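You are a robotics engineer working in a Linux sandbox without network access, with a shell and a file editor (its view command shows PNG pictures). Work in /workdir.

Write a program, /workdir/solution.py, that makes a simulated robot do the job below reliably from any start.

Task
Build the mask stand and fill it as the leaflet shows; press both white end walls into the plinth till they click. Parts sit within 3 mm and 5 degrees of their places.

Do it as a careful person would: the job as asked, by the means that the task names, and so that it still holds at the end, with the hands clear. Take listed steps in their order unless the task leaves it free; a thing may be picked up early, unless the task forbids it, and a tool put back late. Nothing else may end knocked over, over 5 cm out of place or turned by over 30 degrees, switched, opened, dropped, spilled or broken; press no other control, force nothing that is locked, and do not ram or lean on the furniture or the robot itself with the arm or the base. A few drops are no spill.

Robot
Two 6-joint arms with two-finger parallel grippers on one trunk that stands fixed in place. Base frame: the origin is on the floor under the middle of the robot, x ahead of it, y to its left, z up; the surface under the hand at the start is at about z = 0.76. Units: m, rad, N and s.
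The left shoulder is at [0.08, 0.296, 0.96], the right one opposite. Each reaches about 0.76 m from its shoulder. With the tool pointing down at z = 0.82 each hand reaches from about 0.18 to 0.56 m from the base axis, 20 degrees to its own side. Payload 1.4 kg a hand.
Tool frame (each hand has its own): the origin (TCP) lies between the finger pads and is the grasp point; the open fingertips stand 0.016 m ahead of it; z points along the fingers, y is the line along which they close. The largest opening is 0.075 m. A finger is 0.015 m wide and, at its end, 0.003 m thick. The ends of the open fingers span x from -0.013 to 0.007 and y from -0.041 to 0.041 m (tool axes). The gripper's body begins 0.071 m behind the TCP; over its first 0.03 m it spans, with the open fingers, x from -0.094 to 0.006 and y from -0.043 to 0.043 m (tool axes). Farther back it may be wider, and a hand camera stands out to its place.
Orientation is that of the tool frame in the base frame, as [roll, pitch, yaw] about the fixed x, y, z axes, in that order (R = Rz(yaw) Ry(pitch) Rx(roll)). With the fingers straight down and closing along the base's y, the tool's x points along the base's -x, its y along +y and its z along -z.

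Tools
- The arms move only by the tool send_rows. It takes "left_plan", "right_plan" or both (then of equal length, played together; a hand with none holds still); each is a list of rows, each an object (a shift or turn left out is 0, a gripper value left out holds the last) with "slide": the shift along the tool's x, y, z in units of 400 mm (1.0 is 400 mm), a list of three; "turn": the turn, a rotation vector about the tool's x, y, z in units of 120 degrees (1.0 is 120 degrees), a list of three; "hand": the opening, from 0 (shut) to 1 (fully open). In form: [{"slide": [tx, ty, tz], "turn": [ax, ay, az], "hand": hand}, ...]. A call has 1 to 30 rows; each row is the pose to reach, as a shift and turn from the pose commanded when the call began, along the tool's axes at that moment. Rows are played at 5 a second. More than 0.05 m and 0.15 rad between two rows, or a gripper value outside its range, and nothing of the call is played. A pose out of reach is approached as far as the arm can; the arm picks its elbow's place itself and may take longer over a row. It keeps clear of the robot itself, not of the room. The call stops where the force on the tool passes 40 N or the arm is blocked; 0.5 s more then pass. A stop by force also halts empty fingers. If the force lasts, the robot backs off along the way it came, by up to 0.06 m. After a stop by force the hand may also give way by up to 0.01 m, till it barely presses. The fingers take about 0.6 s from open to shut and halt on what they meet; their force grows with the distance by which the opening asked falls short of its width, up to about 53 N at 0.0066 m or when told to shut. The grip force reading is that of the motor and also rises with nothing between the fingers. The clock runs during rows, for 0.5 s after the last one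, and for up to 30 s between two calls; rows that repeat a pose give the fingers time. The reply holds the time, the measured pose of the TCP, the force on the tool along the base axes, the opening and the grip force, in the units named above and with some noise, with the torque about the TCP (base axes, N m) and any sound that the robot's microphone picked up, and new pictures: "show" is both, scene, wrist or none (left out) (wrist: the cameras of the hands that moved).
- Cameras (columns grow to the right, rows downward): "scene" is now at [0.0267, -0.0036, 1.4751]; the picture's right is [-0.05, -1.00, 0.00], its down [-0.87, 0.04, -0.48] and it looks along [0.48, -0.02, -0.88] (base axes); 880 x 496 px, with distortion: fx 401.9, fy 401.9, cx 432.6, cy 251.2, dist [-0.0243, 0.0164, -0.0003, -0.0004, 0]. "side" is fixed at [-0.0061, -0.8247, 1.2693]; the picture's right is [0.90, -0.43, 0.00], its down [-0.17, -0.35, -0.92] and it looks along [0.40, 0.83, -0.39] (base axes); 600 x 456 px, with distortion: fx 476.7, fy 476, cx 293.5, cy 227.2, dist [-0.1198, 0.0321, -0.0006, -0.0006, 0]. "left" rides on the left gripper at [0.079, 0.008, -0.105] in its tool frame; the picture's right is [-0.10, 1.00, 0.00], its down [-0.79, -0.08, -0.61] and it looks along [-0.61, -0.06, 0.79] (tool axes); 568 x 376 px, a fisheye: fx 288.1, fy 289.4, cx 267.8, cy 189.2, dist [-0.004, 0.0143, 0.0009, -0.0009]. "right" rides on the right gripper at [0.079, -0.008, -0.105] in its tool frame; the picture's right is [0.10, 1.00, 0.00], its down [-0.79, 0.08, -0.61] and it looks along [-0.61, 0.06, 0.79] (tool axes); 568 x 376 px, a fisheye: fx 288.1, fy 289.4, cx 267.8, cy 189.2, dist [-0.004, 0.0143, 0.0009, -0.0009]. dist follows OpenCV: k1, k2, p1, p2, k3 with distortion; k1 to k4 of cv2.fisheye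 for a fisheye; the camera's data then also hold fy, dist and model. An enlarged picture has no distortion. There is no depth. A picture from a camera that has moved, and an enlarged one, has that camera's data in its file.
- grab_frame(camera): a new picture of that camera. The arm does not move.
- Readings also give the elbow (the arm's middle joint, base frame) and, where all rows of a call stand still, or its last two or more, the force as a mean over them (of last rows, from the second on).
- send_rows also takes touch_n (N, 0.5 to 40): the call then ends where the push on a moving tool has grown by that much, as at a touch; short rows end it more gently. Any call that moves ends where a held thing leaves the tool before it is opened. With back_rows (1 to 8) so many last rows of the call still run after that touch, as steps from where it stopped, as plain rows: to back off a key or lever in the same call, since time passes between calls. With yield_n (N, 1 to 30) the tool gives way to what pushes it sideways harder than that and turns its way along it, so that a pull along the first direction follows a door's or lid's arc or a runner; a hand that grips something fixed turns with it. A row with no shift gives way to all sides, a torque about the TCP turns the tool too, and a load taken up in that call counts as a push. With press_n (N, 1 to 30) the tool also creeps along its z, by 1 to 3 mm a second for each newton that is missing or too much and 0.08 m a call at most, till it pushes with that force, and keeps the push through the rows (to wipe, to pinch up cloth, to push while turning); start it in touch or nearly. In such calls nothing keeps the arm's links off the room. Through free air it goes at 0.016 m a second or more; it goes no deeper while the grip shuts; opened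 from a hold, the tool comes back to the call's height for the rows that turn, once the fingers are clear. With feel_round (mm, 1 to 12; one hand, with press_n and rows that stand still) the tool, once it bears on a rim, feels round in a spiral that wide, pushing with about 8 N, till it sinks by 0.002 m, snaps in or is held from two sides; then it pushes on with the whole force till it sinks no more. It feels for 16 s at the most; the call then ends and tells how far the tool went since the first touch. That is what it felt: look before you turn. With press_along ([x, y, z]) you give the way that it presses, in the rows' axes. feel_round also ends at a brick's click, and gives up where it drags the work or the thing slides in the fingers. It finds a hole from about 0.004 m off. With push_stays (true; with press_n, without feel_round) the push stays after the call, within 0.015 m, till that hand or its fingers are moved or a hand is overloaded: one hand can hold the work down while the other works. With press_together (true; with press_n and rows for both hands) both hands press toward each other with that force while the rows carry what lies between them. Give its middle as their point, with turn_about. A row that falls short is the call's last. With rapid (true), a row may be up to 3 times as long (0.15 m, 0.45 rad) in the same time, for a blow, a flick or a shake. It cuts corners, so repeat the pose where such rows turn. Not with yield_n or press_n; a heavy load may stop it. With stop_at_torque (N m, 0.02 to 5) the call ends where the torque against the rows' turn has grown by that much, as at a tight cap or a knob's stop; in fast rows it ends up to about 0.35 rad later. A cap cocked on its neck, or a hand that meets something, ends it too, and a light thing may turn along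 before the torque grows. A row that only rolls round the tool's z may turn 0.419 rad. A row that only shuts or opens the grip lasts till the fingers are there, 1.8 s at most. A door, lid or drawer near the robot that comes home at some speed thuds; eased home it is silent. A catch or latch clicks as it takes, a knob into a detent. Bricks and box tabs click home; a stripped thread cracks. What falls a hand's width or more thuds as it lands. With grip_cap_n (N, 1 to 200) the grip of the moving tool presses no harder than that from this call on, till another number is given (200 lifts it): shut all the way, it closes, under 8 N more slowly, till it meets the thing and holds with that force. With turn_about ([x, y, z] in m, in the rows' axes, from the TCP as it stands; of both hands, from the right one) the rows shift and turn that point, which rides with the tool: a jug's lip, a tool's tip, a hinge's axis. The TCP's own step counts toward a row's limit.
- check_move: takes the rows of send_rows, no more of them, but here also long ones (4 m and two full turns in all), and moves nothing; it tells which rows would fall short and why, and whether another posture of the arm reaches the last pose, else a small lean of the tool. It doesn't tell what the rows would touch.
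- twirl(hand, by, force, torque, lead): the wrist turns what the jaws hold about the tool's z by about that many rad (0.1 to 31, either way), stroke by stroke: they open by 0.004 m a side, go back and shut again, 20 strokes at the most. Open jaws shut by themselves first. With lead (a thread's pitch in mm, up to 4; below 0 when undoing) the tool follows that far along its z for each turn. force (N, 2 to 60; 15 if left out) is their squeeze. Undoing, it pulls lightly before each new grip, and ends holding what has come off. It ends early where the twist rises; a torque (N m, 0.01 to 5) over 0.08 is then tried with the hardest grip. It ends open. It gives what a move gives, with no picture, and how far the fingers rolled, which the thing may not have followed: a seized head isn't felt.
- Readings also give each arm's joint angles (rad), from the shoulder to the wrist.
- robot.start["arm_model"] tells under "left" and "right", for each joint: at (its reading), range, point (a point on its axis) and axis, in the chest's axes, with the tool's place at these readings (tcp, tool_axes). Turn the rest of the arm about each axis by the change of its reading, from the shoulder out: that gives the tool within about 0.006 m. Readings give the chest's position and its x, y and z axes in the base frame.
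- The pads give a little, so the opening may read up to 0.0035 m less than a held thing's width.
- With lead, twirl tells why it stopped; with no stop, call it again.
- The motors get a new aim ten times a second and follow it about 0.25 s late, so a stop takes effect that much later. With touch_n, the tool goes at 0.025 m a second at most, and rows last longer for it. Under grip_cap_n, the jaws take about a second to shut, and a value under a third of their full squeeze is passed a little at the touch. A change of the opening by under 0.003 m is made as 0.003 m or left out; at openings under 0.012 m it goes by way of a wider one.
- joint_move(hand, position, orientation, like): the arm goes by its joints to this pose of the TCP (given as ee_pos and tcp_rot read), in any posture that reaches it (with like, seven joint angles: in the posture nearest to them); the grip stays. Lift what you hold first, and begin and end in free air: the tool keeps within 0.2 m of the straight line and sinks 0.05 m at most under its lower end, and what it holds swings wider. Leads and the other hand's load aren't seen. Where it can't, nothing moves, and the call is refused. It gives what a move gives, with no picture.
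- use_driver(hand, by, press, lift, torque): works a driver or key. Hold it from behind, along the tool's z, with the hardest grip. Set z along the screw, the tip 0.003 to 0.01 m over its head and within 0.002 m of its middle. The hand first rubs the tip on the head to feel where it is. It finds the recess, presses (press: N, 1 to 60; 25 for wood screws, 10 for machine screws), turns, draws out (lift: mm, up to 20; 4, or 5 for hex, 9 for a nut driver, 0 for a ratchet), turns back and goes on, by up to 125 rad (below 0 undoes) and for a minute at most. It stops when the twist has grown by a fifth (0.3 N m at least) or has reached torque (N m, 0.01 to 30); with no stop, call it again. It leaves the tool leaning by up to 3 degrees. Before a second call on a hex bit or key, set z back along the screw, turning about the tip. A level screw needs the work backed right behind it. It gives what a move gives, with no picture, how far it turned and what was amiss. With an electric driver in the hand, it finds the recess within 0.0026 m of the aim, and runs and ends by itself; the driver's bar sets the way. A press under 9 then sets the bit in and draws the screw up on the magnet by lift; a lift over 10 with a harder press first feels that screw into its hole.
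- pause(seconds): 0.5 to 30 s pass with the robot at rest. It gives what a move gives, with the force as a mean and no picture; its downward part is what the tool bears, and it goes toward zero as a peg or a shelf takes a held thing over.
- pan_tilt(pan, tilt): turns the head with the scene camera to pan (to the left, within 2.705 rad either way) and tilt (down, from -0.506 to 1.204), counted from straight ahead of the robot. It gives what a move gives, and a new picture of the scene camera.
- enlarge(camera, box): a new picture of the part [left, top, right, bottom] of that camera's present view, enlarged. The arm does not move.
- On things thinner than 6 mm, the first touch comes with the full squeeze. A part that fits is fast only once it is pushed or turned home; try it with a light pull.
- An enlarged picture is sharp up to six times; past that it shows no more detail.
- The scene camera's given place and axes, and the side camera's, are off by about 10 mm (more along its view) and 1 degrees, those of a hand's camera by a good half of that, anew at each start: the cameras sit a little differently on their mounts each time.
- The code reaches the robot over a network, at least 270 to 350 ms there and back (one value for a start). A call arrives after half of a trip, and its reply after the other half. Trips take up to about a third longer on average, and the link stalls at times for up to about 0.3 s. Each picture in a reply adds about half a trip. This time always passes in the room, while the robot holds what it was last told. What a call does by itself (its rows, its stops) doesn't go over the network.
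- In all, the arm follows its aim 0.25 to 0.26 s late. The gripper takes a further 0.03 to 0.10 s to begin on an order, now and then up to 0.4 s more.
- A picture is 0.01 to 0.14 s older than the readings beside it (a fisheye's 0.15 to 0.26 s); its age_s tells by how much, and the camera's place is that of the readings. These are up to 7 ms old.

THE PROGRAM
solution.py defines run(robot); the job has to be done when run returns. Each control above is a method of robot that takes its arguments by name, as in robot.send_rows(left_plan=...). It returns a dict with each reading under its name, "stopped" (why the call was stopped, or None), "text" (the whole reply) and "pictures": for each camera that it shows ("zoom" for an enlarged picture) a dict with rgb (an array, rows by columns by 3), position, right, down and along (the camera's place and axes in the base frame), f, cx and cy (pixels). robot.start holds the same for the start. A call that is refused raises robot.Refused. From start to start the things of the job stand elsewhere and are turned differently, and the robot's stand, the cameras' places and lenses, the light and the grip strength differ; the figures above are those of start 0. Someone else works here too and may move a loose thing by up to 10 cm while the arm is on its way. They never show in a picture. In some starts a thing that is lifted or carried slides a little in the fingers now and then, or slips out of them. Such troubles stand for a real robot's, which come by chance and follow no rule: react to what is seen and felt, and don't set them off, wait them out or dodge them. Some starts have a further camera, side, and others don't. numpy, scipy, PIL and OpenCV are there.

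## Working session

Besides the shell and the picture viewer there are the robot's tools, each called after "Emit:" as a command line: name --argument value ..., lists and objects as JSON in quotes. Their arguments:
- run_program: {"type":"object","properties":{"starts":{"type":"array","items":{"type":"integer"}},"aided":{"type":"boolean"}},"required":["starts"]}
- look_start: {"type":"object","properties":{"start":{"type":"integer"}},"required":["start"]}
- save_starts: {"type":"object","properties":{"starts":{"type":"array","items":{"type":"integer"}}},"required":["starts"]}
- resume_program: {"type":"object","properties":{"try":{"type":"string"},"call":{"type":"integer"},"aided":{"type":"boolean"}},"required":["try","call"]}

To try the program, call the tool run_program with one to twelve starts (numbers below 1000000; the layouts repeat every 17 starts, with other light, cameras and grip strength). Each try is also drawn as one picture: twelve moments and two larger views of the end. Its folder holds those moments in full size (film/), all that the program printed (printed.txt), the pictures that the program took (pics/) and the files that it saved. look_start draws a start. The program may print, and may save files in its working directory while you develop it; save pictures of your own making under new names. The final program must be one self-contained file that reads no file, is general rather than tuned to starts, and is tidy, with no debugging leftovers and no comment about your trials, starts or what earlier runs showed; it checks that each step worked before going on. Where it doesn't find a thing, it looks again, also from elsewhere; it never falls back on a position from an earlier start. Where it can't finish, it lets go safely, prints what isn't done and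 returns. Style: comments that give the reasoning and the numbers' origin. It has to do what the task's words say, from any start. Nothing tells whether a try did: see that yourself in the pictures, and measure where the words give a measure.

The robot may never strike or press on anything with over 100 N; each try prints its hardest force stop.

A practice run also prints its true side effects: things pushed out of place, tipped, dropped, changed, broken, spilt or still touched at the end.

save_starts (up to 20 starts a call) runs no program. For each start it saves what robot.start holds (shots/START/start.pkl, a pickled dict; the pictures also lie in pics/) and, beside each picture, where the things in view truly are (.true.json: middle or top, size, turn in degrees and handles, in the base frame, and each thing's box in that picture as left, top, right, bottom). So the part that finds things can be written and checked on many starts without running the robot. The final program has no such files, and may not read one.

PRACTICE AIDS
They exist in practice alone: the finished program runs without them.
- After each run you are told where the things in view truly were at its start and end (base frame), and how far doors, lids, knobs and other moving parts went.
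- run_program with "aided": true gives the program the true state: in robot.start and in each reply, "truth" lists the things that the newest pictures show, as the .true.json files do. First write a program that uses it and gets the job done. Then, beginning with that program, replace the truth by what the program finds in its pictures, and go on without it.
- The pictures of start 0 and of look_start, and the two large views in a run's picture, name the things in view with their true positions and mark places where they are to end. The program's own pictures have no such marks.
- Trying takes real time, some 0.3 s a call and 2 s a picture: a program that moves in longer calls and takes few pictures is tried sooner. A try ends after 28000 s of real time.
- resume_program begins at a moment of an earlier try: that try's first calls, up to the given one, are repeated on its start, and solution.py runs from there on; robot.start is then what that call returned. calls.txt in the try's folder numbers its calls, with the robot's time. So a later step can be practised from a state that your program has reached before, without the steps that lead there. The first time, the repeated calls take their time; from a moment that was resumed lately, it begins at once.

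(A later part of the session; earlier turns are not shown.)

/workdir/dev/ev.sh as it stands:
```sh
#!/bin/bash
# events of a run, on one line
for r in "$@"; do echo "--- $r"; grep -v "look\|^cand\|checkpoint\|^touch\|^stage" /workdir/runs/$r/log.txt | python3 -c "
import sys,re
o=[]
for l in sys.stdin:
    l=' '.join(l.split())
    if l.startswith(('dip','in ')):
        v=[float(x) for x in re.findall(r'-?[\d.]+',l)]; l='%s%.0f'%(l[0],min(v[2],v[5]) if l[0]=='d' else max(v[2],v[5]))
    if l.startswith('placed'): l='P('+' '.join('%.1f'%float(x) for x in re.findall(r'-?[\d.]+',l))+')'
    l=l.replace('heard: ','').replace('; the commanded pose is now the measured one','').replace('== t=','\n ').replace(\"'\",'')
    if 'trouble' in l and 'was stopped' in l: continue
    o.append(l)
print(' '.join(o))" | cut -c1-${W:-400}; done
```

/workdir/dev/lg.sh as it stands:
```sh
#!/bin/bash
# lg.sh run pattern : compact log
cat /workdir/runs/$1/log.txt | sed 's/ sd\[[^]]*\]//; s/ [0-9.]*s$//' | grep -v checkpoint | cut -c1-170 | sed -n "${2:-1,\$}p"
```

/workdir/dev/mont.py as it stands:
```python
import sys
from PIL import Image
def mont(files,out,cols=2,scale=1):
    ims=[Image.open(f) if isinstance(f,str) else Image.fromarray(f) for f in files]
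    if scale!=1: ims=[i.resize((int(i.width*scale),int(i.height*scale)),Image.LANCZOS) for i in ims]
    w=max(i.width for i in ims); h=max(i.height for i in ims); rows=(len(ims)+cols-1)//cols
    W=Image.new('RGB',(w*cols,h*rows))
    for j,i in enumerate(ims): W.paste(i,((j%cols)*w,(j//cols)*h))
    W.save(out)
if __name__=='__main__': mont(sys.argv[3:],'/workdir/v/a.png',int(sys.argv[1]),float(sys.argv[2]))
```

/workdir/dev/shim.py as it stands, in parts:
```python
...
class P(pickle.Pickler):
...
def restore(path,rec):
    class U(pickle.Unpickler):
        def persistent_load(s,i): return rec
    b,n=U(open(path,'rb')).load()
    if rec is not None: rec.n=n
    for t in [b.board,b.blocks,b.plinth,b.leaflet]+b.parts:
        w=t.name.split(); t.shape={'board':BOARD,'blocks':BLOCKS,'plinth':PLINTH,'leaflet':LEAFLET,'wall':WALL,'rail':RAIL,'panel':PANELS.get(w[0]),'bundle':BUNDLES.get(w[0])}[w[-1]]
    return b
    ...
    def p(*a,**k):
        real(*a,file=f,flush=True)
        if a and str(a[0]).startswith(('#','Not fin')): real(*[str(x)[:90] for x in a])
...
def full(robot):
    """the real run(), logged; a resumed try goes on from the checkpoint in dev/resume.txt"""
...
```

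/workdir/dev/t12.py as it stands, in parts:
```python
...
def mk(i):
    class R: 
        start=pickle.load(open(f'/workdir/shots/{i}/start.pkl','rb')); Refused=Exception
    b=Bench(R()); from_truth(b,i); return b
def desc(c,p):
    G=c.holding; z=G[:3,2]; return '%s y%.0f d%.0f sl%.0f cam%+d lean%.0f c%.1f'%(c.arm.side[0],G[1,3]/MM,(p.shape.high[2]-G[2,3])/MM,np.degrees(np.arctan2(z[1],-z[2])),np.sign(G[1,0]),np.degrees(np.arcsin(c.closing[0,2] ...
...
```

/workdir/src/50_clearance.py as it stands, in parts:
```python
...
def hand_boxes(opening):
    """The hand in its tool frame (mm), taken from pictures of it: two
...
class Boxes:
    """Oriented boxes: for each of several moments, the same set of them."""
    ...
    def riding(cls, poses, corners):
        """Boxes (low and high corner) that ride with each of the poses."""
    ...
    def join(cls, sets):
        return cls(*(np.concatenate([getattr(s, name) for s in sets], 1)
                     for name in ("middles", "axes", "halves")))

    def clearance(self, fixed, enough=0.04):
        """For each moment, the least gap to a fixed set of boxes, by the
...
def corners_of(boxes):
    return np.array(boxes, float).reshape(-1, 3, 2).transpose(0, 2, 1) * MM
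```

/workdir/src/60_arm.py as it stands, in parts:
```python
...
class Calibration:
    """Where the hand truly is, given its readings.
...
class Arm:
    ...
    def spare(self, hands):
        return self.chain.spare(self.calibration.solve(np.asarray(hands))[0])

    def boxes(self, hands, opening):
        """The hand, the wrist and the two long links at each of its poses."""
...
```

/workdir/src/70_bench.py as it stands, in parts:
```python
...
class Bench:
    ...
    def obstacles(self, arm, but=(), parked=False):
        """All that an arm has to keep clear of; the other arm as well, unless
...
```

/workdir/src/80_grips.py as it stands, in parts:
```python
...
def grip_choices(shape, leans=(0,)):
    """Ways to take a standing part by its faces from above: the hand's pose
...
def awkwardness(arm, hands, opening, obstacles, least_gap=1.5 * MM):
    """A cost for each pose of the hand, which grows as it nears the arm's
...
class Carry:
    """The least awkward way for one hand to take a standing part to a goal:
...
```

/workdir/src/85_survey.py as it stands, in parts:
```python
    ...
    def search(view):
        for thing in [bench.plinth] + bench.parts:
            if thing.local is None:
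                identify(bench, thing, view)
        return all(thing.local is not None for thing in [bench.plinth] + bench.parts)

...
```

Emit:
run_program --starts '[36,38,40,41]'

```text
start 36: the program ran to its end; ended at 1072 s after 413 calls; force stops 0; side effects: none; picture: runs/023_start36/film.png
truly, at the start (base frame, m): green panel middle [0.35, 0.267, 0.794], turned -90.0 degrees; orange panel middle [0.405, 0.267, 0.8], turned -90.0 degrees; blue panel middle [0.46, 0.267, 0.806], turned -90.0 degrees; yellow mask bundle middle [0.617, 0.044, 0.813], turned 60.0 degrees; blue mask bundle middle [0.603, 0.323, 0.817], turned -112.0 degrees; header rail middle [0.509, -0.284, 0.793], turned -179.0 degrees; grooved end wall middle [0.405, -0.16, 0.836], turned -90.0 degrees; grooved end wall middle [0.405, -0.245, 0.836], turned -90.0 degrees; mask stand plinth middle [0.425, 0.02, 0.782], turned -90.0 degrees; wet wipe pack middle [0.384, 0.538, 0.785], turned -40.0 degrees; grey parts board middle [0.465, 0.03, 0.773], turned -90.0 degrees; travel wipe sachet middle [0.403, 0.588, 0.815], turned -78.0 degrees; kitchen scale tare button middle [0.604, -0.505, 0.779], slid to -0.0 (shut 0.0, open 0.002); wet wipe pack middle [0.552, 0.559, 0.836], turned -7.0 degrees; packing card middle [0.55, -0.66, 0.76], turned -86.0 degrees; wet wipe pack middle [0.464, 0.609, 0.785], turned -37.0 degrees
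truly, at the end (base frame, m): green panel middle [0.377, 0.021, 0.816], turned -91.0 degrees; orange panel middle [0.425, 0.021, 0.822], turned -91.0 degrees; blue panel middle [0.472, 0.02, 0.828], turned -91.0 degrees; yellow mask bundle middle [0.401, 0.023, 0.835], turned 89.0 degrees; blue mask bundle middle [0.445, 0.018, 0.839], turned 89.0 degrees; header rail middle [0.424, 0.02, 0.911], turned -91.0 degrees; grooved end wall middle [0.426, 0.119, 0.844], turned -91.0 degrees; grooved end wall middle [0.423, -0.077, 0.844], turned -91.0 degrees; travel wipe sachet middle [0.403, 0.588, 0.815], turned -78.0 degrees; wet wipe pack middle [0.384, 0.538, 0.785], turned -40.0 degrees; wet wipe pack middle [0.464, 0.609, 0.785], turned -37.0 degrees; wet wipe pack middle [0.552, 0.559, 0.836], turned -7.0 degrees; travel wipe sachet middle [0.333, 0.716, 0.766], turned -126.0 degrees; travel wipe sachet middle [0.353, 0.747, 0.778], turned -114.0 degrees; wet wipe pack middle [0.547, 0.698, 0.834], turned -165.0 degrees; wet wipe pack middle [0.514, 0.706, 0.785], turned -33.0 degrees
truly, parts that move: kitchen scale tare button slides from 0 (shut) to 2 (open) mm: -0 at the start, -0 to -0 on the way, -0 at the end
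# end t=1072 real=1515 calls=413

start 38: the program ran to its end; ended at 791 s after 294 calls; force stops 0; side effects: none; picture: runs/023_start38/film.png
truly, at the start (base frame, m): green panel middle [0.4, 0.267, 0.794], turned -90.0 degrees; orange panel middle [0.455, 0.267, 0.8], turned -90.0 degrees; blue panel middle [0.51, 0.267, 0.806], turned -90.0 degrees; yellow mask bundle middle [0.573, 0.265, 0.813], turned -90.0 degrees; blue mask bundle middle [0.653, 0.167, 0.817], turned 68.0 degrees; header rail middle [0.361, -0.144, 0.793], turned 91.0 degrees; grooved end wall middle [0.455, -0.16, 0.836], turned -90.0 degrees; grooved end wall middle [0.455, -0.245, 0.836], turned -90.0 degrees; mask stand plinth middle [0.475, 0.02, 0.782], turned -90.0 degrees; grey parts board middle [0.515, 0.03, 0.773], turned -90.0 degrees; wet wipe pack middle [0.434, 0.538, 0.785], turned -40.0 degrees; travel wipe sachet middle [0.453, 0.588, 0.815], turned -78.0 degrees
truly, at the end (base frame, m): green panel middle [0.429, 0.02, 0.816], turned -91.0 degrees; orange panel middle [0.476, 0.019, 0.822], turned -91.0 degrees; blue panel middle [0.523, 0.019, 0.828], turned -91.0 degrees; yellow mask bundle middle [0.452, 0.019, 0.835], turned -91.0 degrees; blue mask bundle middle [0.653, 0.167, 0.817], turned 68.0 degrees; header rail middle [0.361, -0.144, 0.793], turned 91.0 degrees; grooved end wall middle [0.478, 0.117, 0.844], turned -91.0 degrees; grooved end wall middle [0.474, -0.079, 0.844], turned -91.0 degrees; wet wipe pack middle [0.434, 0.538, 0.785], turned -40.0 degrees; travel wipe sachet middle [0.453, 0.588, 0.815], turned -78.0 degrees; travel wipe sachet middle [0.383, 0.716, 0.766], turned -126.0 degrees; wet wipe pack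 middle [0.514, 0.609, 0.785], turned -37.0 degrees; travel wipe sachet middle [0.403, 0.747, 0.778], turned -114.0 degrees; wet wipe pack middle [0.602, 0.559, 0.836], turned -7.0 degrees
truly, parts that move: kitchen scale tare button slides from 0 (shut) to 2 (open) mm: -0 at the start, -0 to -0 on the way, -0 at the end
Not finished: no hand can take the blue bundle to its place. Not in place: blue bundle, he
# end t=790 real=1104 calls=294

start 40: the program ran to its end; ended at 669 s after 261 calls; force stops 0; side effects: ms mid is still touched; picture: runs/023_start40/film.png
truly, at the start (base frame, m): green panel middle [0.35, 0.217, 0.794], turned -90.0 degrees; orange panel middle [0.405, 0.217, 0.8], turned -90.0 degrees; blue panel middle [0.46, 0.217, 0.806], turned -90.0 degrees; yellow mask bundle middle [0.527, 0.175, 0.813], turned 85.0 degrees; blue mask bundle middle [0.587, 0.215, 0.817], turned -90.0 degrees; header rail middle [0.553, -0.051, 0.793], turned -86.0 degrees; grooved end wall middle [0.405, -0.21, 0.836], turned -90.0 degrees; grooved end wall middle [0.405, -0.295, 0.836], turned -90.0 degrees; mask stand plinth middle [0.425, -0.03, 0.782], turned -90.0 degrees; grey parts board middle [0.465, -0.02, 0.773], turned -90.0 degrees; wet wipe pack middle [0.384, 0.488, 0.785], turned -40.0 degrees; travel wipe sachet middle [0.403, 0.538, 0.815], turned -78.0 degrees; wet wipe pack middle [0.552, 0.509, 0.836], turned -7.0 degrees; wet wipe pack middle [0.464, 0.559, 0.785], turned -37.0 degrees
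truly, at the end (base frame, m): green panel middle [0.35, 0.217, 0.794], turned -90.0 degrees; orange panel middle [0.275, 0.479, 1.068], turned 33.0 degrees; blue panel middle [0.472, -0.032, 0.828], turned -91.0 degrees; yellow mask bundle middle [0.527, 0.175, 0.813], turned 85.0 degrees; blue mask bundle middle [0.587, 0.215, 0.817], turned -90.0 degrees; header rail middle [0.553, -0.051, 0.793], turned -86.0 degrees; grooved end wall middle [0.423, -0.128, 0.844], turned -91.0 degrees; grooved end wall middle [0.426, 0.068, 0.844], turned -91.0 degrees; travel wipe sachet middle [0.403, 0.538, 0.815], turned -78.0 degrees; wet wipe pack middle [0.384, 0.488, 0.785], turned -40.0 degrees; wet wipe pack middle [0.464, 0.559, 0.785], turned -37.0 degrees; wet wipe pack middle [0.552, 0.509, 0.836], turned -7.0 degrees; travel wipe sachet middle [0.333, 0.666, 0.766], turned -126.0 degrees; travel wipe sachet middle [0.353, 0.697, 0.778], turned -114.0 degrees; wet wipe pack middle [0.547, 0.648, 0.834], turned -165.0 degrees; wet wipe pack middle [0.514, 0.656, 0.785], turned -33.0 degrees
truly, parts that move: kitchen scale tare button slides from 0 (shut) to 2 (open) mm: -0 at the start, -0 to -0 on the way, -0 at the end
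Not finished: the orange panel jams. Not in place: orange panel, green panel, yellow bundl
# end t=669 real=1056 calls=261

start 41: the program ran to its end; ended at 742 s after 286 calls; force stops 0; side effects: none; picture: runs/023_start41/film.png
truly, at the start (base frame, m): green panel middle [0.25, 0.218, 0.794], turned -90.0 degrees; orange panel middle [0.305, 0.218, 0.8], turned -90.0 degrees; blue panel middle [0.36, 0.217, 0.806], turned -90.0 degrees; yellow mask bundle middle [0.468, -0.076, 0.813], turned -137.0 degrees; blue mask bundle middle [0.503, 0.2, 0.817], turned 50.0 degrees; header rail middle [0.36, -0.337, 0.793], turned 177.0 degrees; grooved end wall middle [0.305, -0.21, 0.836], turned -90.0 degrees; grooved end wall middle [0.333, -0.294, 0.836], turned -89.0 degrees; mask stand plinth middle [0.325, -0.03, 0.782], turned -90.0 degrees; grey parts board middle [0.365, -0.02, 0.773], turned -90.0 degrees; wet wipe pack middle [0.284, 0.488, 0.785], turned -40.0 degrees; travel wipe sachet middle [0.303, 0.538, 0.815], turned -78.0 degrees; wet wipe pack middle [0.452, 0.509, 0.836], turned -7.0 degrees; mask stand leaflet middle [0.697, -0.082, 0.893], turned -91.0 degrees; wet wipe pack middle [0.364, 0.559, 0.785], turned -37.0 degrees; wet wipe pack middle [0.558, 0.462, 0.785], turned -4.0 degrees
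truly, at the end (base frame, m): green panel middle [0.278, -0.031, 0.816], turned -89.0 degrees; orange panel middle [0.325, -0.031, 0.822], turned -89.0 degrees; blue panel middle [0.372, -0.031, 0.828], turned -89.0 degrees; yellow mask bundle middle [0.3, -0.029, 0.835], turned -90.0 degrees; blue mask bundle middle [0.503, 0.2, 0.817], turned 50.0 degrees; header rail middle [0.36, -0.337, 0.793], turned 177.0 degrees; grooved end wall middle [0.324, 0.068, 0.844], turned -90.0 degrees; grooved end wall middle [0.326, -0.128, 0.844], turned -90.0 degrees; travel wipe sachet middle [0.303, 0.538, 0.815], turned -78.0 degrees; wet wipe pack middle [0.284, 0.488, 0.785], turned -40.0 degrees; wet wipe pack middle [0.452, 0.509, 0.836], turned -7.0 degrees; wet wipe pack middle [0.364, 0.559, 0.785], turned -37.0 degrees; wet wipe pack middle [0.447, 0.648, 0.834], turned -165.0 degrees; wet wipe pack middle [0.542, 0.565, 0.876], turned -88.0 degrees; travel wipe sachet middle [0.233, 0.666, 0.766], turned -126.0 degrees; wet wipe pack middle [0.414, 0.656, 0.785], turned -33.0 degrees
truly, parts that move: kitchen scale tare button slides from 0 (shut) to 2 (open) mm: -0 at the start, -0 to -0 on the way, -0 at the end
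Not finished: no hand can take the blue bundle to its place. Not in place: blue bundle, he
# end t=742 real=1031 calls=286
```

```bash
cd /workdir; chmod +x dev/ev.sh; W=330 dev/ev.sh 023_start36 023_start38 023_start40 023_start41
```

```text
--- 023_start36

 59 [left wall] d-7 i2 d1 d-7 i1 d-6 i3 d-3 i-9 [85] snap click 28 P(0.6 -0.1 0.7 0.1 -0.1 -0.0) 
 259 [right wall] d-6 i-7 [122] snap click 36 P(0.9 -0.5 -0.2 0.0 -0.4 0.1) 
 346 [blue panel] d-2 [161] pop d-11 [162] snap i-17 P(1.6 0.3 -0.0 0.4 -0.6 0.2) 
 457 [orange panel] d-6 i-10 P(0.9 -0.6 -0.1 -0.1 -0.4 -0.2) 
 554 [green panel] d-5 i-11 [241] pop P(-2.5 -0.3 6.4 -0.6 -0.9 -0.4) [255] snap again left wall 28 again right wall None 
 714 [yellow bundle] d-3 i-6 P(-1.1 0.2 0.8 -0.8 1.3 0.5) 
 800 [blue bundle] d-7 i-12 P(1.1 -2.2 7.1 0.3 0.1 -0.3) 
 900 [header rail] [368] pop d4 [374] pop d-8 i-10 P(0.7 -0.8 0.5 0.2 -0.7 0.0) [396] snap again left wall 28 [409] snap again right wall 28 # end t=1072 real=1515 calls=413
--- 023_start38

 65 [left wall] d-6 i-7 [43] stopped in row 5 (right hand): the arm was blocked blocked 20 [0.2, 1.0, 1.1] click None P(-0.8 0.2 0.6 -0.0 0.1 0.0) 
 155 [right wall] d1 d-4 i1 d-5 i-10 [97] snap click 28 P(1.0 0.3 0.3 0.1 -0.4 0.2) [114] snap again left wall 36 
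 332 [blue panel] d-6 i-8 P(-3.3 -1.0 6.5 0.3 1.9 0.4) 
 436 [orange panel] d-10 i-13 P(0.5 -0.3 0.8 0.8 -0.5 0.5) 
 528 [green panel] d-1 d-7 i-10 P(-2.3 -0.4 5.5 -0.7 -0.9 -0.5) 
 649 [yellow bundle] d-8 i-12 P(-2.2 -0.9 0.5 -0.1 1.4 -0.1) 
 737 [blue bundle] trouble no hand can take the blue bundle to its place 
 757 [blue bundle] trouble no hand can take the blue bundle to its place 
 766 [blue bundle] trouble no hand can take the blue bundle to its place 
 774 [blue bundle] trouble no hand can take the blue bundle to its place 
 782 [blue bundle] trouble no hand can take the blue bundle to its place Not finished: no hand can take the blue bundle to its place. Not in place: blue bundle, header rail. # end t=790 real=1104 calls=294
--- 023_start40

 65 [left wall] d-4 i-7 [47] snap click 28 P(-0.2 -0.1 1.1 0.1 0.1 -0.2) 
 153 [right wall] d-5 i-8 [83] snap click 28 P(-0.1 -0.3 0.4 0.1 -0.0 -0.0) 
 240 [blue panel] d-8 i-12 P(-0.9 -0.9 3.2 0.4 -0.6 0.2) 
 336 [orange panel] d-6 i-8 [152] pop trouble the orange panel jams [153] snap 
 419 [orange panel] trouble the orange panel and the plinth cant both be seen 
 447 [orange panel] d-5 i-8 trouble the orange panel jams 
 507 [orange panel] d-2 i5 d-1 d-7 i-7 trouble the orange panel jams 
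 609 [orange panel] d-4 i-5 trouble the orange panel jams Not finished: the orange panel jams. Not in place: orange panel, green panel, yellow bundle, blue bundle, header rail. # end t=669 real=1056 calls=261
--- 023_start41

 67 [left wall] d-6 i-8 [51] snap click 28 P(1.0 -0.1 -0.0 0.1 -0.4 -0.3) 
 168 [right wall] d-6 i-9 [88] snap click 36 P(0.4 -0.5 0.1 -0.0 -0.3 -0.1) 
 257 [blue panel] [117] pop d-5 [118] snap i-10 P(-1.5 -2.1 5.9 0.3 -0.9 0.2) 
 342 [orange panel] d-7 i-9 P(1.0 -0.8 0.9 0.0 -0.6 -0.0) 
 442 [green panel] d-6 i-7 P(1.2 -0.9 0.1 0.3 -0.6 0.1) again left wall None again right wall None 
 605 [yellow bundle] d-4 i-6 P(1.9 1.7 -0.8 0.2 -2.1 -0.0) 
 690 [blue bundle] trouble no hand can take the blue bundle to its place 
 709 [blue bundle] trouble no hand can take the blue bundle to its place 
 717 [blue bundle] trouble no hand can take the blue bundle to its place 
 725 [blue bundle] trouble no hand can take the blue bundle to its place 
 734 [blue bundle] trouble no hand can take the blue bundle to its place Not finished: no hand can take the blue bundle to its place. Not in place: blue bundle, header rail. # end t=742 real=1031 calls=286
```

```bash
cd /workdir; grep -h "^stage\|^==" runs/023_start36/log.txt | tail -22 | tr -s ' ' | tr '\n' ';'; echo; dev/lg.sh 023_start40 | sed -n '/t=336/,/t=447/p' | cut -c1-170; ls runs/023_start38/cp* runs/023_start41/cp* | tr '\n' ' '; cat dev/t12.py
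```

```text
stage 1 [0.53 1.8 0.38 0.57 1.8 0.97];== t=346 ['blue panel'];stage 66 [ 1.06 0.12 -2.56 1.07 0.12 -1.85];stage 34 [ 1.98 -0.31 4.97 1.49 -0.31 4.69];stage 1 [2.48 0.28 1.27 1.61 0.27 1.76];== t=457 ['orange panel'];stage 71 [ 0.19 -0.32 3.42 0.52 -0.32 2.72];stage 36 [-0.01 -0.59 3.52 0.14 -0.59 2.81];stage 1 [ 0.85 -0.6 3.99 0.81 -0.6 2.9 ];== t=554 ['green panel'];stage 70 [ 0.03 -0.93 3.56 0.29 -0.94 1.98];stage 36 [-0.02 0.3 2.6 -0.06 0.3 1.61];stage 1 [-0.55 -0.39 4.25 -0.46 -0.39 3.27];== t=714 ['yellow bundle'];stage 28 [1.36 0.68 0.67 1.18 0.68 0.62];stage 1 [ 0.3 0.22 2.23 -0.11 0.22 2.19];== t=800 ['blue bundle'];stage 69 [-1.39 0.09 4.52 -1.69 0.09 3.76];stage 35 [-1.03 0.34 6. -1.25 0.33 5.42];stage 1 [-1.58 -0.17 5.57 -1.8 -0.17 4.99];== t=900 ['header rail'];stage 1 [-0.45 -0.49 -0.43 -0.58 -0.49 -0.58];
== t=336 ['orange panel']
  [131] look l d[0.9 -0.5 0.4 | -0.3 0.2 0.1] all:1601/0.90 orangep:406/0.96 
  [133] look l d[-0.5 -0.6 -0.5 | -0.0 -0.0 -0.1] all:527/0.83 orangep:140/0.89 
  [138] look l d[0.2 0.1 0.2 | -0.1 -0.0 -0.0] all:1403/0.88 orangep:411/0.94  grip[0.2 -0.6 -0.6 | -0.2 0.6 0.3]
  [142] look l d[-0.3 -0.9 0.3 | 0.4 -0.4 0.3] all:2302/0.84 plinth:304/0.79 orangep:353/0.96  grip[-0.4 -0.3 -1.3 | -0.1 -0.4 -0.1]
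  [145] look l d[-0.7 -0.1 -0.3 | 0.0 -0.0 -0.1] all:2323/0.84 plinth:312/0.76 orangep:351/0.96  grip[0.0 0.0 0.0 | -0.0 0.0 0.0]
dip [-0.46 -0.27 -5.77 -0.44 -0.27 -6.15]
  [151] look l d[0.4 0.4 0.0 | 0.0 0.1 0.1] all:2311/0.81 plinth:287/0.83 orangep:366/0.73  grip[-0.2 1.3 7.0 | -4.0 -0.2 -0.2]
in [  0.71   1.89 -20.63  -0.17   1.44  -7.63]
  [152] heard: pop
stage 68 [ 1.49 -4.21 22.28  1.13 -4.23 19.96]
trouble the orange panel jams
  [153] heard: snap
== t=419 ['orange panel']
  [163] look l d[-0.8 -1.7 1.8 | 0.1 -0.5 0.1] all:2304/0.76 plinth:303/0.79 orangep:358/0.40  grip[-1.5 -2.2 -4.4 | -1.6 -1.8 -1.0]
  [165] look l d[0.0 0.0 0.0 | -0.0 -0.0 -0.0] all:2264/0.75 plinth:286/0.77 orangep:287/0.37  grip[1.3 16.1 -0.8 | -8.8 -3.9 2.9]
trouble the orange panel and the plinth can't both be seen
== t=447 ['orange panel']
runs/023_start38/cp_014.pkl runs/023_start38/cp_049.pkl runs/023_start38/cp_116.pkl runs/023_start38/cp_154.pkl runs/023_start38/cp_189.pkl runs/023_start38/cp_234.pkl runs/023_start38/cp_267.pkl runs/023_start38/cp_274.pkl runs/023_start38/cp_279.pkl runs/023_start38/cp_284.pkl runs/023_start38/cp_289.pkl runs/023_start41/cp_017.pkl runs/023_start41/cp_056.pkl runs/023_start41/cp_093.pkl runs/023_start41/cp_127.pkl runs/023_start41/cp_164.pkl runs/023_start41/cp_226.pkl runs/023_start41/cp_259.pkl runs/023_start41/cp_266.pkl runs/023_start41/cp_271.pkl runs/023_start41/cp_276.pkl runs/023_start41/cp_281.pkl from shim import *
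def mk(i):
    class R: 
        start=pickle.load(open(f'/workdir/shots/{i}/start.pkl','rb')); Refused=Exception
    b=Bench(R()); from_truth(b,i); return b
def desc(c,p):
    G=c.holding; z=G[:3,2]; return '%s y%.0f d%.0f sl%.0f cam%+d lean%.0f c%.1f'%(c.arm.side[0],G[1,3]/MM,(p.shape.high[2]-G[2,3])/MM,np.degrees(np.arctan2(z[1],-z[2])),np.sign(G[1,0]),np.degrees(np.arcsin(c.closing[0,2])),c.cost)
if __name__=='__main__':
  for i in map(int,sys.argv[1:]):
    b=mk(i); out=[]; t=time.time()
    for p in b.parts:
        g=b.plinth.T@p.place
        if p.T[2,2]<.9: out.append('lying')
        else:
            c=Carry(b,p,[g]+[g@HALF_TURN]*p.either_way,p.entry)
            out.append(desc(c,p) if c.cost<np.inf else 'NONE')
        p.T=g
    print(i,b.plinth.T[:2,3],' | '.join(out),'%.0fs'%(time.time()-t))
```

```bash
cd /workdir; python3 dev/mont.py 1 .95 runs/023_start40/o145.jpg runs/023_start40/o151.jpg; cat > dev/t15.py <<'E'
from t12 import *
for f in ('023_start38/cp_267.pkl','023_start41/cp_259.pkl'):
    b=restore('/workdir/runs/'+f,None); p=b.bundles[1]; g=b.plinth.T@p.place
    print(p.T[:3,3],p.T[2,2],'leaflet',b.leaflet.T[:3,3],[ (q.name[:3],q.local[:3,3]/MM) for q in b.parts if q.carrier])
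    def tr(n): 
        c=Carry(b,p,[g,g@HALF_TURN],p.entry); print(n,desc(c,p) if c.cost<np.inf else None)
    tr('as is'); L=b.leaflet.T; b.leaflet.T=None; tr('no leaflet'); b.leaflet.T=L
    for q in b.parts:
        if q.carrier: q.local=q.place
    tr('nominal'); 
    for a in b.arms: a.calibration=Calibration(a.chain)
    tr('uncal')
E
cd dev; python3 t15.py
```

```text
[0.67 0.15 0.77] 0.9998559278537864 leaflet [0.8  0.03 0.76] [('lef', array([-0.82, 97.54,  9.17])), ('rig', array([  1.01, -97.7 ,   8.3 ])), ('blu', array([43.73, -1.03, 28.51])), ('ora', array([ 0.46, -0.33, 22.75])), ('gre', array([-49.33,  -0.38,  27.48])), ('yel', array([-25.71,  -0.86,  22.52]))]
as is None
no leaflet None
nominal l y0 d4 sl50 cam-1 lean15 c4.7
uncal None
[0.5  0.21 0.77] 0.9999843563103611 leaflet [ 0.61 -0.07  0.76] [('lef', array([ 0.96, 98.12,  7.91])), ('rig', array([  1.14, -98.41,   7.83])), ('blu', array([45.5 , -2.09, 27.92])), ('ora', array([ 0.98, -0.84, 22.95])), ('gre', array([-45.83,  -0.95,  22.08])), ('yel', array([-21.56,   1.73,  21.25]))]
as is None
no leaflet None
nominal l y15 d4 sl50 cam-1 lean0 c3.1
uncal l y15 d4 sl50 cam-1 lean0 c3.1
```

View /workdir/v/a.png

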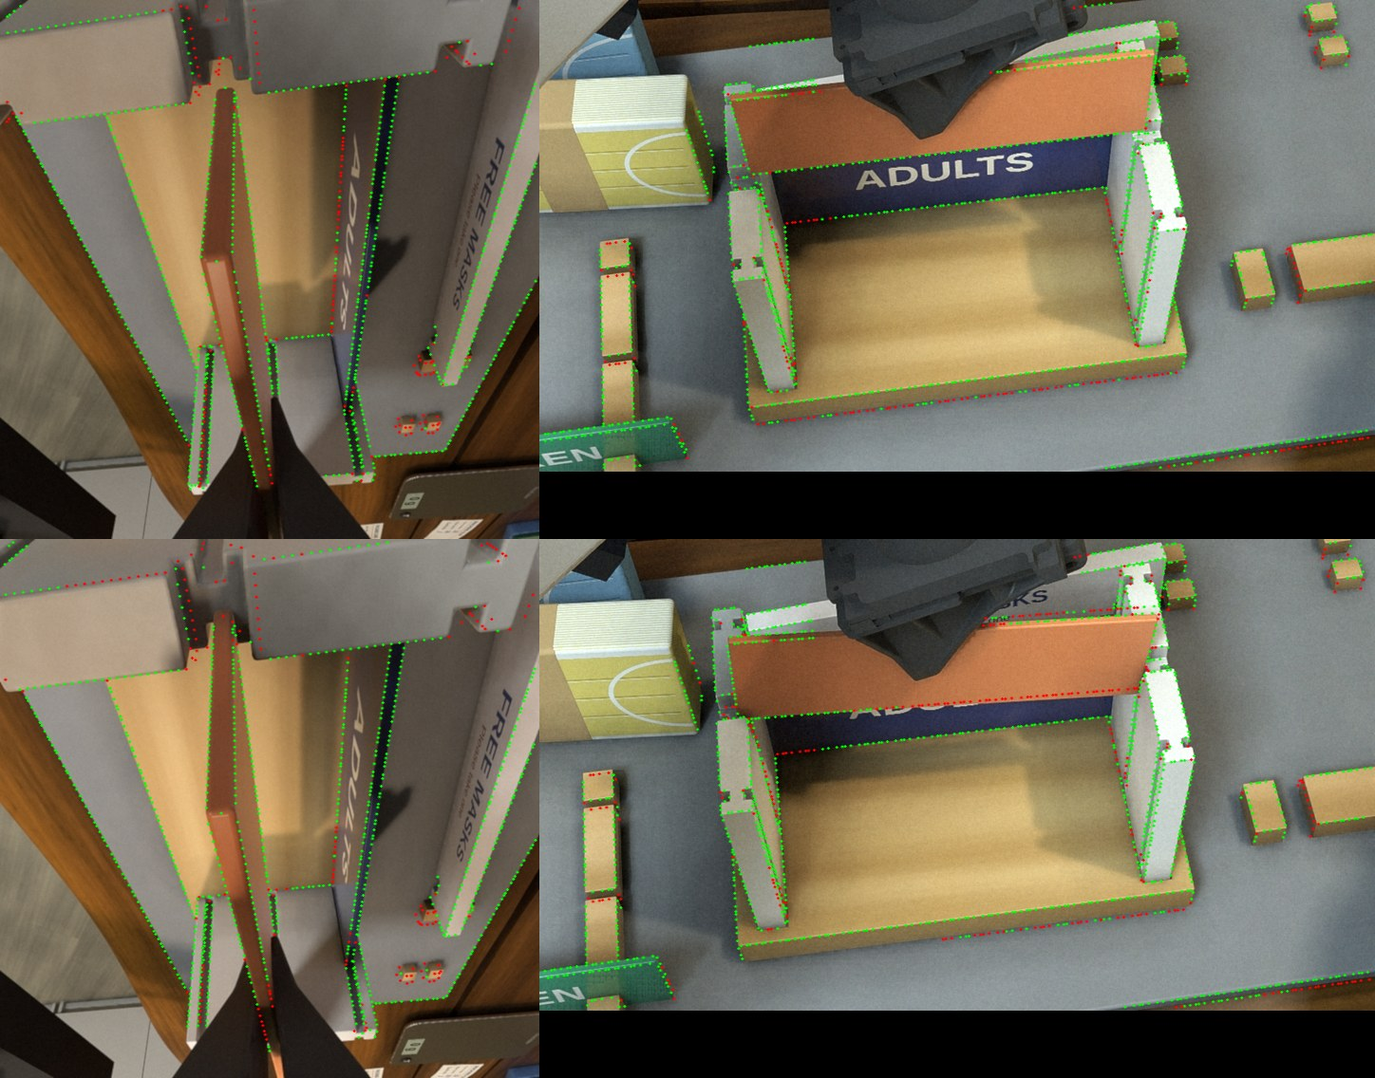

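```bash
cd /workdir/dev; cat > t16.py <<'E'
from t12 import *
def sets(b,p,arm,goal,least=1.5*MM):
    closing,holding,plain=grip_choices(p.shape,(0,-12,12,-24,24,-36,36)); thick=.032
    own=Boxes.riding(at(),p.shape.bounds); ok=Boxes.riding(holding,corners_of(hand_boxes(thick)[-3:])).clearance(own,.01)>5*MM
    O=b.obstacles(arm,[p],parked=True); H=holding[::7]; ok=ok[::7]
    room=np.full(len(H),.02); 
    for z in (0,p.entry/2,p.entry+.02):
        h=at(z=z)@goal@H; ok&=arm.spare(h)>REACH_MARGIN
        room[ok]=np.minimum(room[ok],arm.boxes(h[ok],thick+.006).clearance(O,.02))
    room[~ok]=-1
    pick=np.isfinite(awkwardness(arm,p.T@closing,thick+.02,O)+awkwardness(arm,at(z=.025)@p.T@closing,thick,O)).reshape(-1,7).any(1) if p.T[2,2]>.9 else 0*ok>0
    return room,pick,H
if __name__=='__main__':
 for i in map(int,sys.argv[1:]):
  for order in ((0,1),(1,0)):
    b=mk(i); out=[]
    for p in b.walls+b.panels: p.T=b.plinth.T@p.place
    for k in order:
        p=b.bundles[k]; g=b.plinth.T@p.place; s=p.name[:1]+':'
        for arm in b.arms:
            R=[sets(b,p,arm,G) for G in (g,g@HALF_TURN)]; room=np.r_[R[0][0],R[1][0]]; pick=np.r_[R[0][1],R[1][1]]
            s+=' %s place %d(%.0f) pick %d both %d(%.0f)'%(arm.side[0],(room>.0015).sum(),room.max()/MM,pick.sum()/2,(room[pick]>.0015).sum(),room[pick].max(initial=-.001)/MM)
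        out.append(s); p.T=g
    print(i,b.plinth.T[:2,3],' | '.join(out))
E
python3 t16.py 4 7 2 & python3 t16.py 1 9 10 > /tmp/a.txt; wait; cat /tmp/a.txt; python3 -c "
from t12 import *
print(mk(4).left.chain.limits)"
```

```text
4 [0.47 0.02] y: l place 56(9) pick 573 both 38(9) r place 48(9) pick 0 both 0(-1) | b: l place 14(3) pick 597 both 7(3) r place 12(3) pick 23 both 0(-1)
4 [0.47 0.02] b: l place 16(4) pick 447 both 8(4) r place 14(4) pick 23 both 0(-1) | y: l place 0(-0) pick 574 both 0(-0) r place 0(-1) pick 0 both 0(-1)
7 [ 0.33 -0.03] y: l place 84(9) pick 418 both 57(9) r place 98(9) pick 198 both 43(9) | b: l place 14(3) pick 506 both 3(3) r place 14(3) pick 32 both 2(3)
7 [ 0.33 -0.03] b: l place 16(4) pick 506 both 4(4) r place 16(4) pick 32 both 3(4) | y: l place 0(1) pick 404 both 0(1) r place 0(1) pick 198 both 0(1)
2 [0.42 0.02] y: l place 74(9) pick 557 both 54(9) r place 66(9) pick 124 both 14(9) | b: l place 14(3) pick 543 both 7(3) r place 14(3) pick 0 both 0(-1)
2 [0.42 0.02] b: l place 16(4) pick 538 both 8(4) r place 16(4) pick 0 both 0(-1) | y: l place 0(1) pick 538 both 0(1) r place 0(-0) pick 124 both 0(-1)
1 [ 0.38 -0.03] y: l place 74(9) pick 452 both 42(9) r place 86(9) pick 32 both 7(9) | b: l place 14(3) pick 603 both 2(3) r place 14(3) pick 20 both 2(3)
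1 [ 0.38 -0.03] b: l place 16(4) pick 438 both 2(3) r place 16(4) pick 15 both 2(4) | y: l place 0(1) pick 543 both 0(1) r place 0(1) pick 32 both 0(-1)
9 [ 0.42 -0.13] y: l place 34(9) pick 19 both 4(6) r place 138(9) pick 618 both 118(9) | b: l place 10(3) pick 664 both 5(3) r place 14(3) pick 136 both 7(3)
9 [ 0.42 -0.13] b: l place 12(4) pick 648 both 5(4) r place 16(4) pick 92 both 2(2) | y: l place 0(-1) pick 132 both 0(-1) r place 0(1) pick 623 both 0(1)
10 [ 0.42 -0.08] y: l place 48(9) pick 535 both 19(9) r place 96(9) pick 111 both 13(9) | b: l place 14(3) pick 548 both 7(3) r place 14(3) pick 374 both 7(3)
10 [ 0.42 -0.08] b: l place 16(4) pick 507 both 8(4) r place 16(4) pick 346 both 8(4) | y: l place 0(-1) pick 535 both 0(-1) r place 0(1) pick 110 both 0(-1)
[[-2.58  3.02]
 [-1.54  2.06]
 [ 0.03  3.05]
 [-1.54  1.54]
 [ 0.03  3.11]
 [-2.06  2.06]]
```

```bash
cd /workdir; grep -h "heard" runs/*/log.txt | sed 's/.*heard/heard/' | sort | uniq -c; grep -h " look .*grip" runs/023*/log.txt | python3 -c "
import sys,re,collections,numpy as np
D=collections.defaultdict(list)
for l in sys.stdin:
    m=re.search(r'(\w+):(\d+)/([\d.]+) +grip',l); D[m[1]].append(float(m[3]))
for k,v in D.items(): print(k,len(v),np.percentile(v,[0,10,50,90]))"
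```

```text
     30 heard: pop
     47 heard: snap
      1 heard: thud
leftwal 23 [0.83  0.842 0.95  0.96 ]
rightwa 19 [0.89  0.898 0.91  0.944]
bluepan 17 [0.87  0.902 0.96  0.974]
orangep 35 [0.37  0.566 0.9   0.95 ]
greenpa 13 [0.88  0.922 0.95  0.96 ]
yellowb 12 [0.78  0.791 0.825 0.909]
bluebun 5 [0.52  0.592 0.7   0.748]
headerr 5 [0.94  0.944 0.97  0.976]
```

```bash
cd /workdir && wc -l src/*.py && cat src/10_geometry.py src/35_parts.py
```

```text
  105 src/10_geometry.py
   84 src/20_kinematics.py
  138 src/30_shapes.py
   39 src/35_parts.py
  243 src/40_vision.py
   68 src/50_clearance.py
  233 src/55_search.py
  208 src/60_arm.py
  120 src/65_route.py
  212 src/70_bench.py
   89 src/80_grips.py
  119 src/85_survey.py
  248 src/90_steps.py
   55 src/99_run.py
 1961 total
import re
from collections import Counter
from contextlib import suppress
from itertools import product

import cv2
import numpy as np
from scipy.sparse.csgraph import shortest_path
from scipy.spatial.transform import Rotation

# ------------------------------------------------------------------ poses
# A pose is a 4 x 4 matrix. Lengths are in metres; MM and DEG make small
# figures readable.

MM = 0.001
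DEG = np.pi / 180
X, Y, Z = np.eye(3)


def turn(vector):
    """The rotation matrix of a rotation vector."""
    return cv2.Rodrigues(np.array(vector, float))[0]


def turn_vector(R):
    return Rotation.from_matrix(R[:3, :3]).as_rotvec()


def pose(R=np.eye(3), p=(0, 0, 0)):
    T = np.eye(4)
    T[:3, :3], T[:3, 3] = R[:3, :3], p
    return T


def at(x=0.0, y=0.0, z=0.0):
    return pose(p=(x, y, z))


def spin(axis, angle):
    return pose(turn(np.asarray(axis) * angle))


def inverse(T):
    return pose(T[:3, :3].T, -T[:3, :3].T @ T[:3, 3])


def apply(T, points):
    return np.asarray(points) @ T[:3, :3].T + T[:3, 3]


def unit(v):
    return v / (np.linalg.norm(v, axis=-1, keepdims=True) + 1e-12)


def shifted(T, by):
    return pose(T, T[:3, 3] + by)


def nudged(T, step):
    """T shifted by step[:3] and turned about its own origin by step[3:]."""
    return pose(turn(step[3:]) @ T[:3, :3], T[:3, 3] + step[:3])


def gap(A, B):
    """The step that nudges A into B."""
    return np.r_[B[:3, 3] - A[:3, 3], turn_vector(B[:3, :3] @ A[:3, :3].T)]


def apart(A, B):
    """Distance and angle between two poses."""
    step = gap(A, B)
    return np.linalg.norm(step[:3]), np.linalg.norm(step[3:])


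def line(A, B, shift, angle):
    """Poses from A (left out) to B, at most this shift and angle apart."""
    far, turned = apart(A, B)
    count = max(1, int(np.ceil(max(far / shift, turned / angle) - 1e-9)))
    step = gap(A, B)
    return [nudged(A, step * k / count) for k in range(1, count + 1)]


def heading(v):
    return np.arctan2(v[1], v[0])


def wrapped(angle):
    return (angle + np.pi) % (2 * np.pi) - np.pi


def angle_about(axis, a, b):
    """The signed angle from a to b (rows of vectors) about an axis."""
    return np.arctan2(np.sum(np.cross(a, b) * axis, -1), np.sum(a * b, -1))


def rotated(v, axis, angle):
    """Rodrigues' formula for rows of vectors, axes and angles."""
    c, s = np.cos(angle)[..., None], np.sin(angle)[..., None]
    along = np.sum(axis * v, -1, keepdims=True) * axis
    return along + (v - along) * c + np.cross(axis, v) * s


# Fingers straight down, closing along y, the hand's camera toward the robot.
DOWN = pose(np.diag([-1.0, 1.0, -1.0]))
HALF_TURN = spin(Z, np.pi)


# The parts, measured by fitting these models to close-ups. Each stands on its
# origin, with its thickness along x and its length along y.
SLOT_Y, SLOT_FLOOR, PLINTH_TOP = 98, 8, 22
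GROOVE_X = 47
PLINTH = Shape([block(128, 232, 0, PLINTH_TOP)],
               [block(113, 15, SLOT_FLOOR, PLINTH_TOP, y=y)
                for y in (-SLOT_Y, SLOT_Y)])
WALL = Shape([block(14, 112, 0, 130)],
             [block(4, 5.2, 14, 130, x, y)
              for x in (-5, 5) for y in (-GROOVE_X, 0, GROOVE_X)]
             + [block(14, 13.2, 120, 130)])
RAIL = Shape([block(12, 236, 0, 44)],
             [block(12, 15.2, 0, 11, y=y) for y in (-SLOT_Y, SLOT_Y)])
PANELS = {colour: Shape([block(4, 189, 0, high)])
          for colour, high in (("blue", 70), ("orange", 58), ("green", 46))}
BUNDLES = {"blue": Shape([block(32, 175, 0, 92)], radius=2),
           "yellow": Shape([block(32, 150, 0, 85)], radius=2)}
# The parts board has its origin in the middle of its top. Its wooden blocks
# are the panels' rack and the holders for the walls and the rail.
BOARD_THICK = 10.5
BOARD = Shape([block(310, 680, -BOARD_THICK, 0)])
BLOCKS = Shape(
    [(x0, x1, y - 8, y + 8, 0, 16) for y in (175, 300)
     for x0, x1 in ((-134, -117.5), (-112.5, -62.5), (-57.5, -7.5), (-2.5, 14))]
    + [(-75, -45, y0, y1, 0, 16) for y0, y1 in ((-182.5, -166.5), (-267.5, -197.5))]
    + [block(14, 16, 0, 16, x, y) for x in (88.5, 115.5) for y in (-160, -260)],
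    radius=1)
TABLE_Z, TABLE_EDGE = 0.76, 0.15
BOARD_Z = TABLE_Z + BOARD_THICK * MM
# The outline of the fully open fingers, as the hand's own camera shows it.
FINGERS = Wire([[(x, side * (37.5 + y), z) for x, y, z in points]
                for side in (-1, 1) for points in (
                    ((7, 1.8, 15.2), (7, 6.4, -11.3), (6, 19, -41)),
                    ((6.1, -0.7, 16.2), (-3.8, -0.9, 15.8), (-13, -0.6, 6.8)))])
# The leaflet leans back by 27 degrees on an easel; its origin is at its foot.
LEAFLET = Shape([(0, 3, -210, 210, 0, 297)])
LEAFLET_LEAN = 27 * DEG
```

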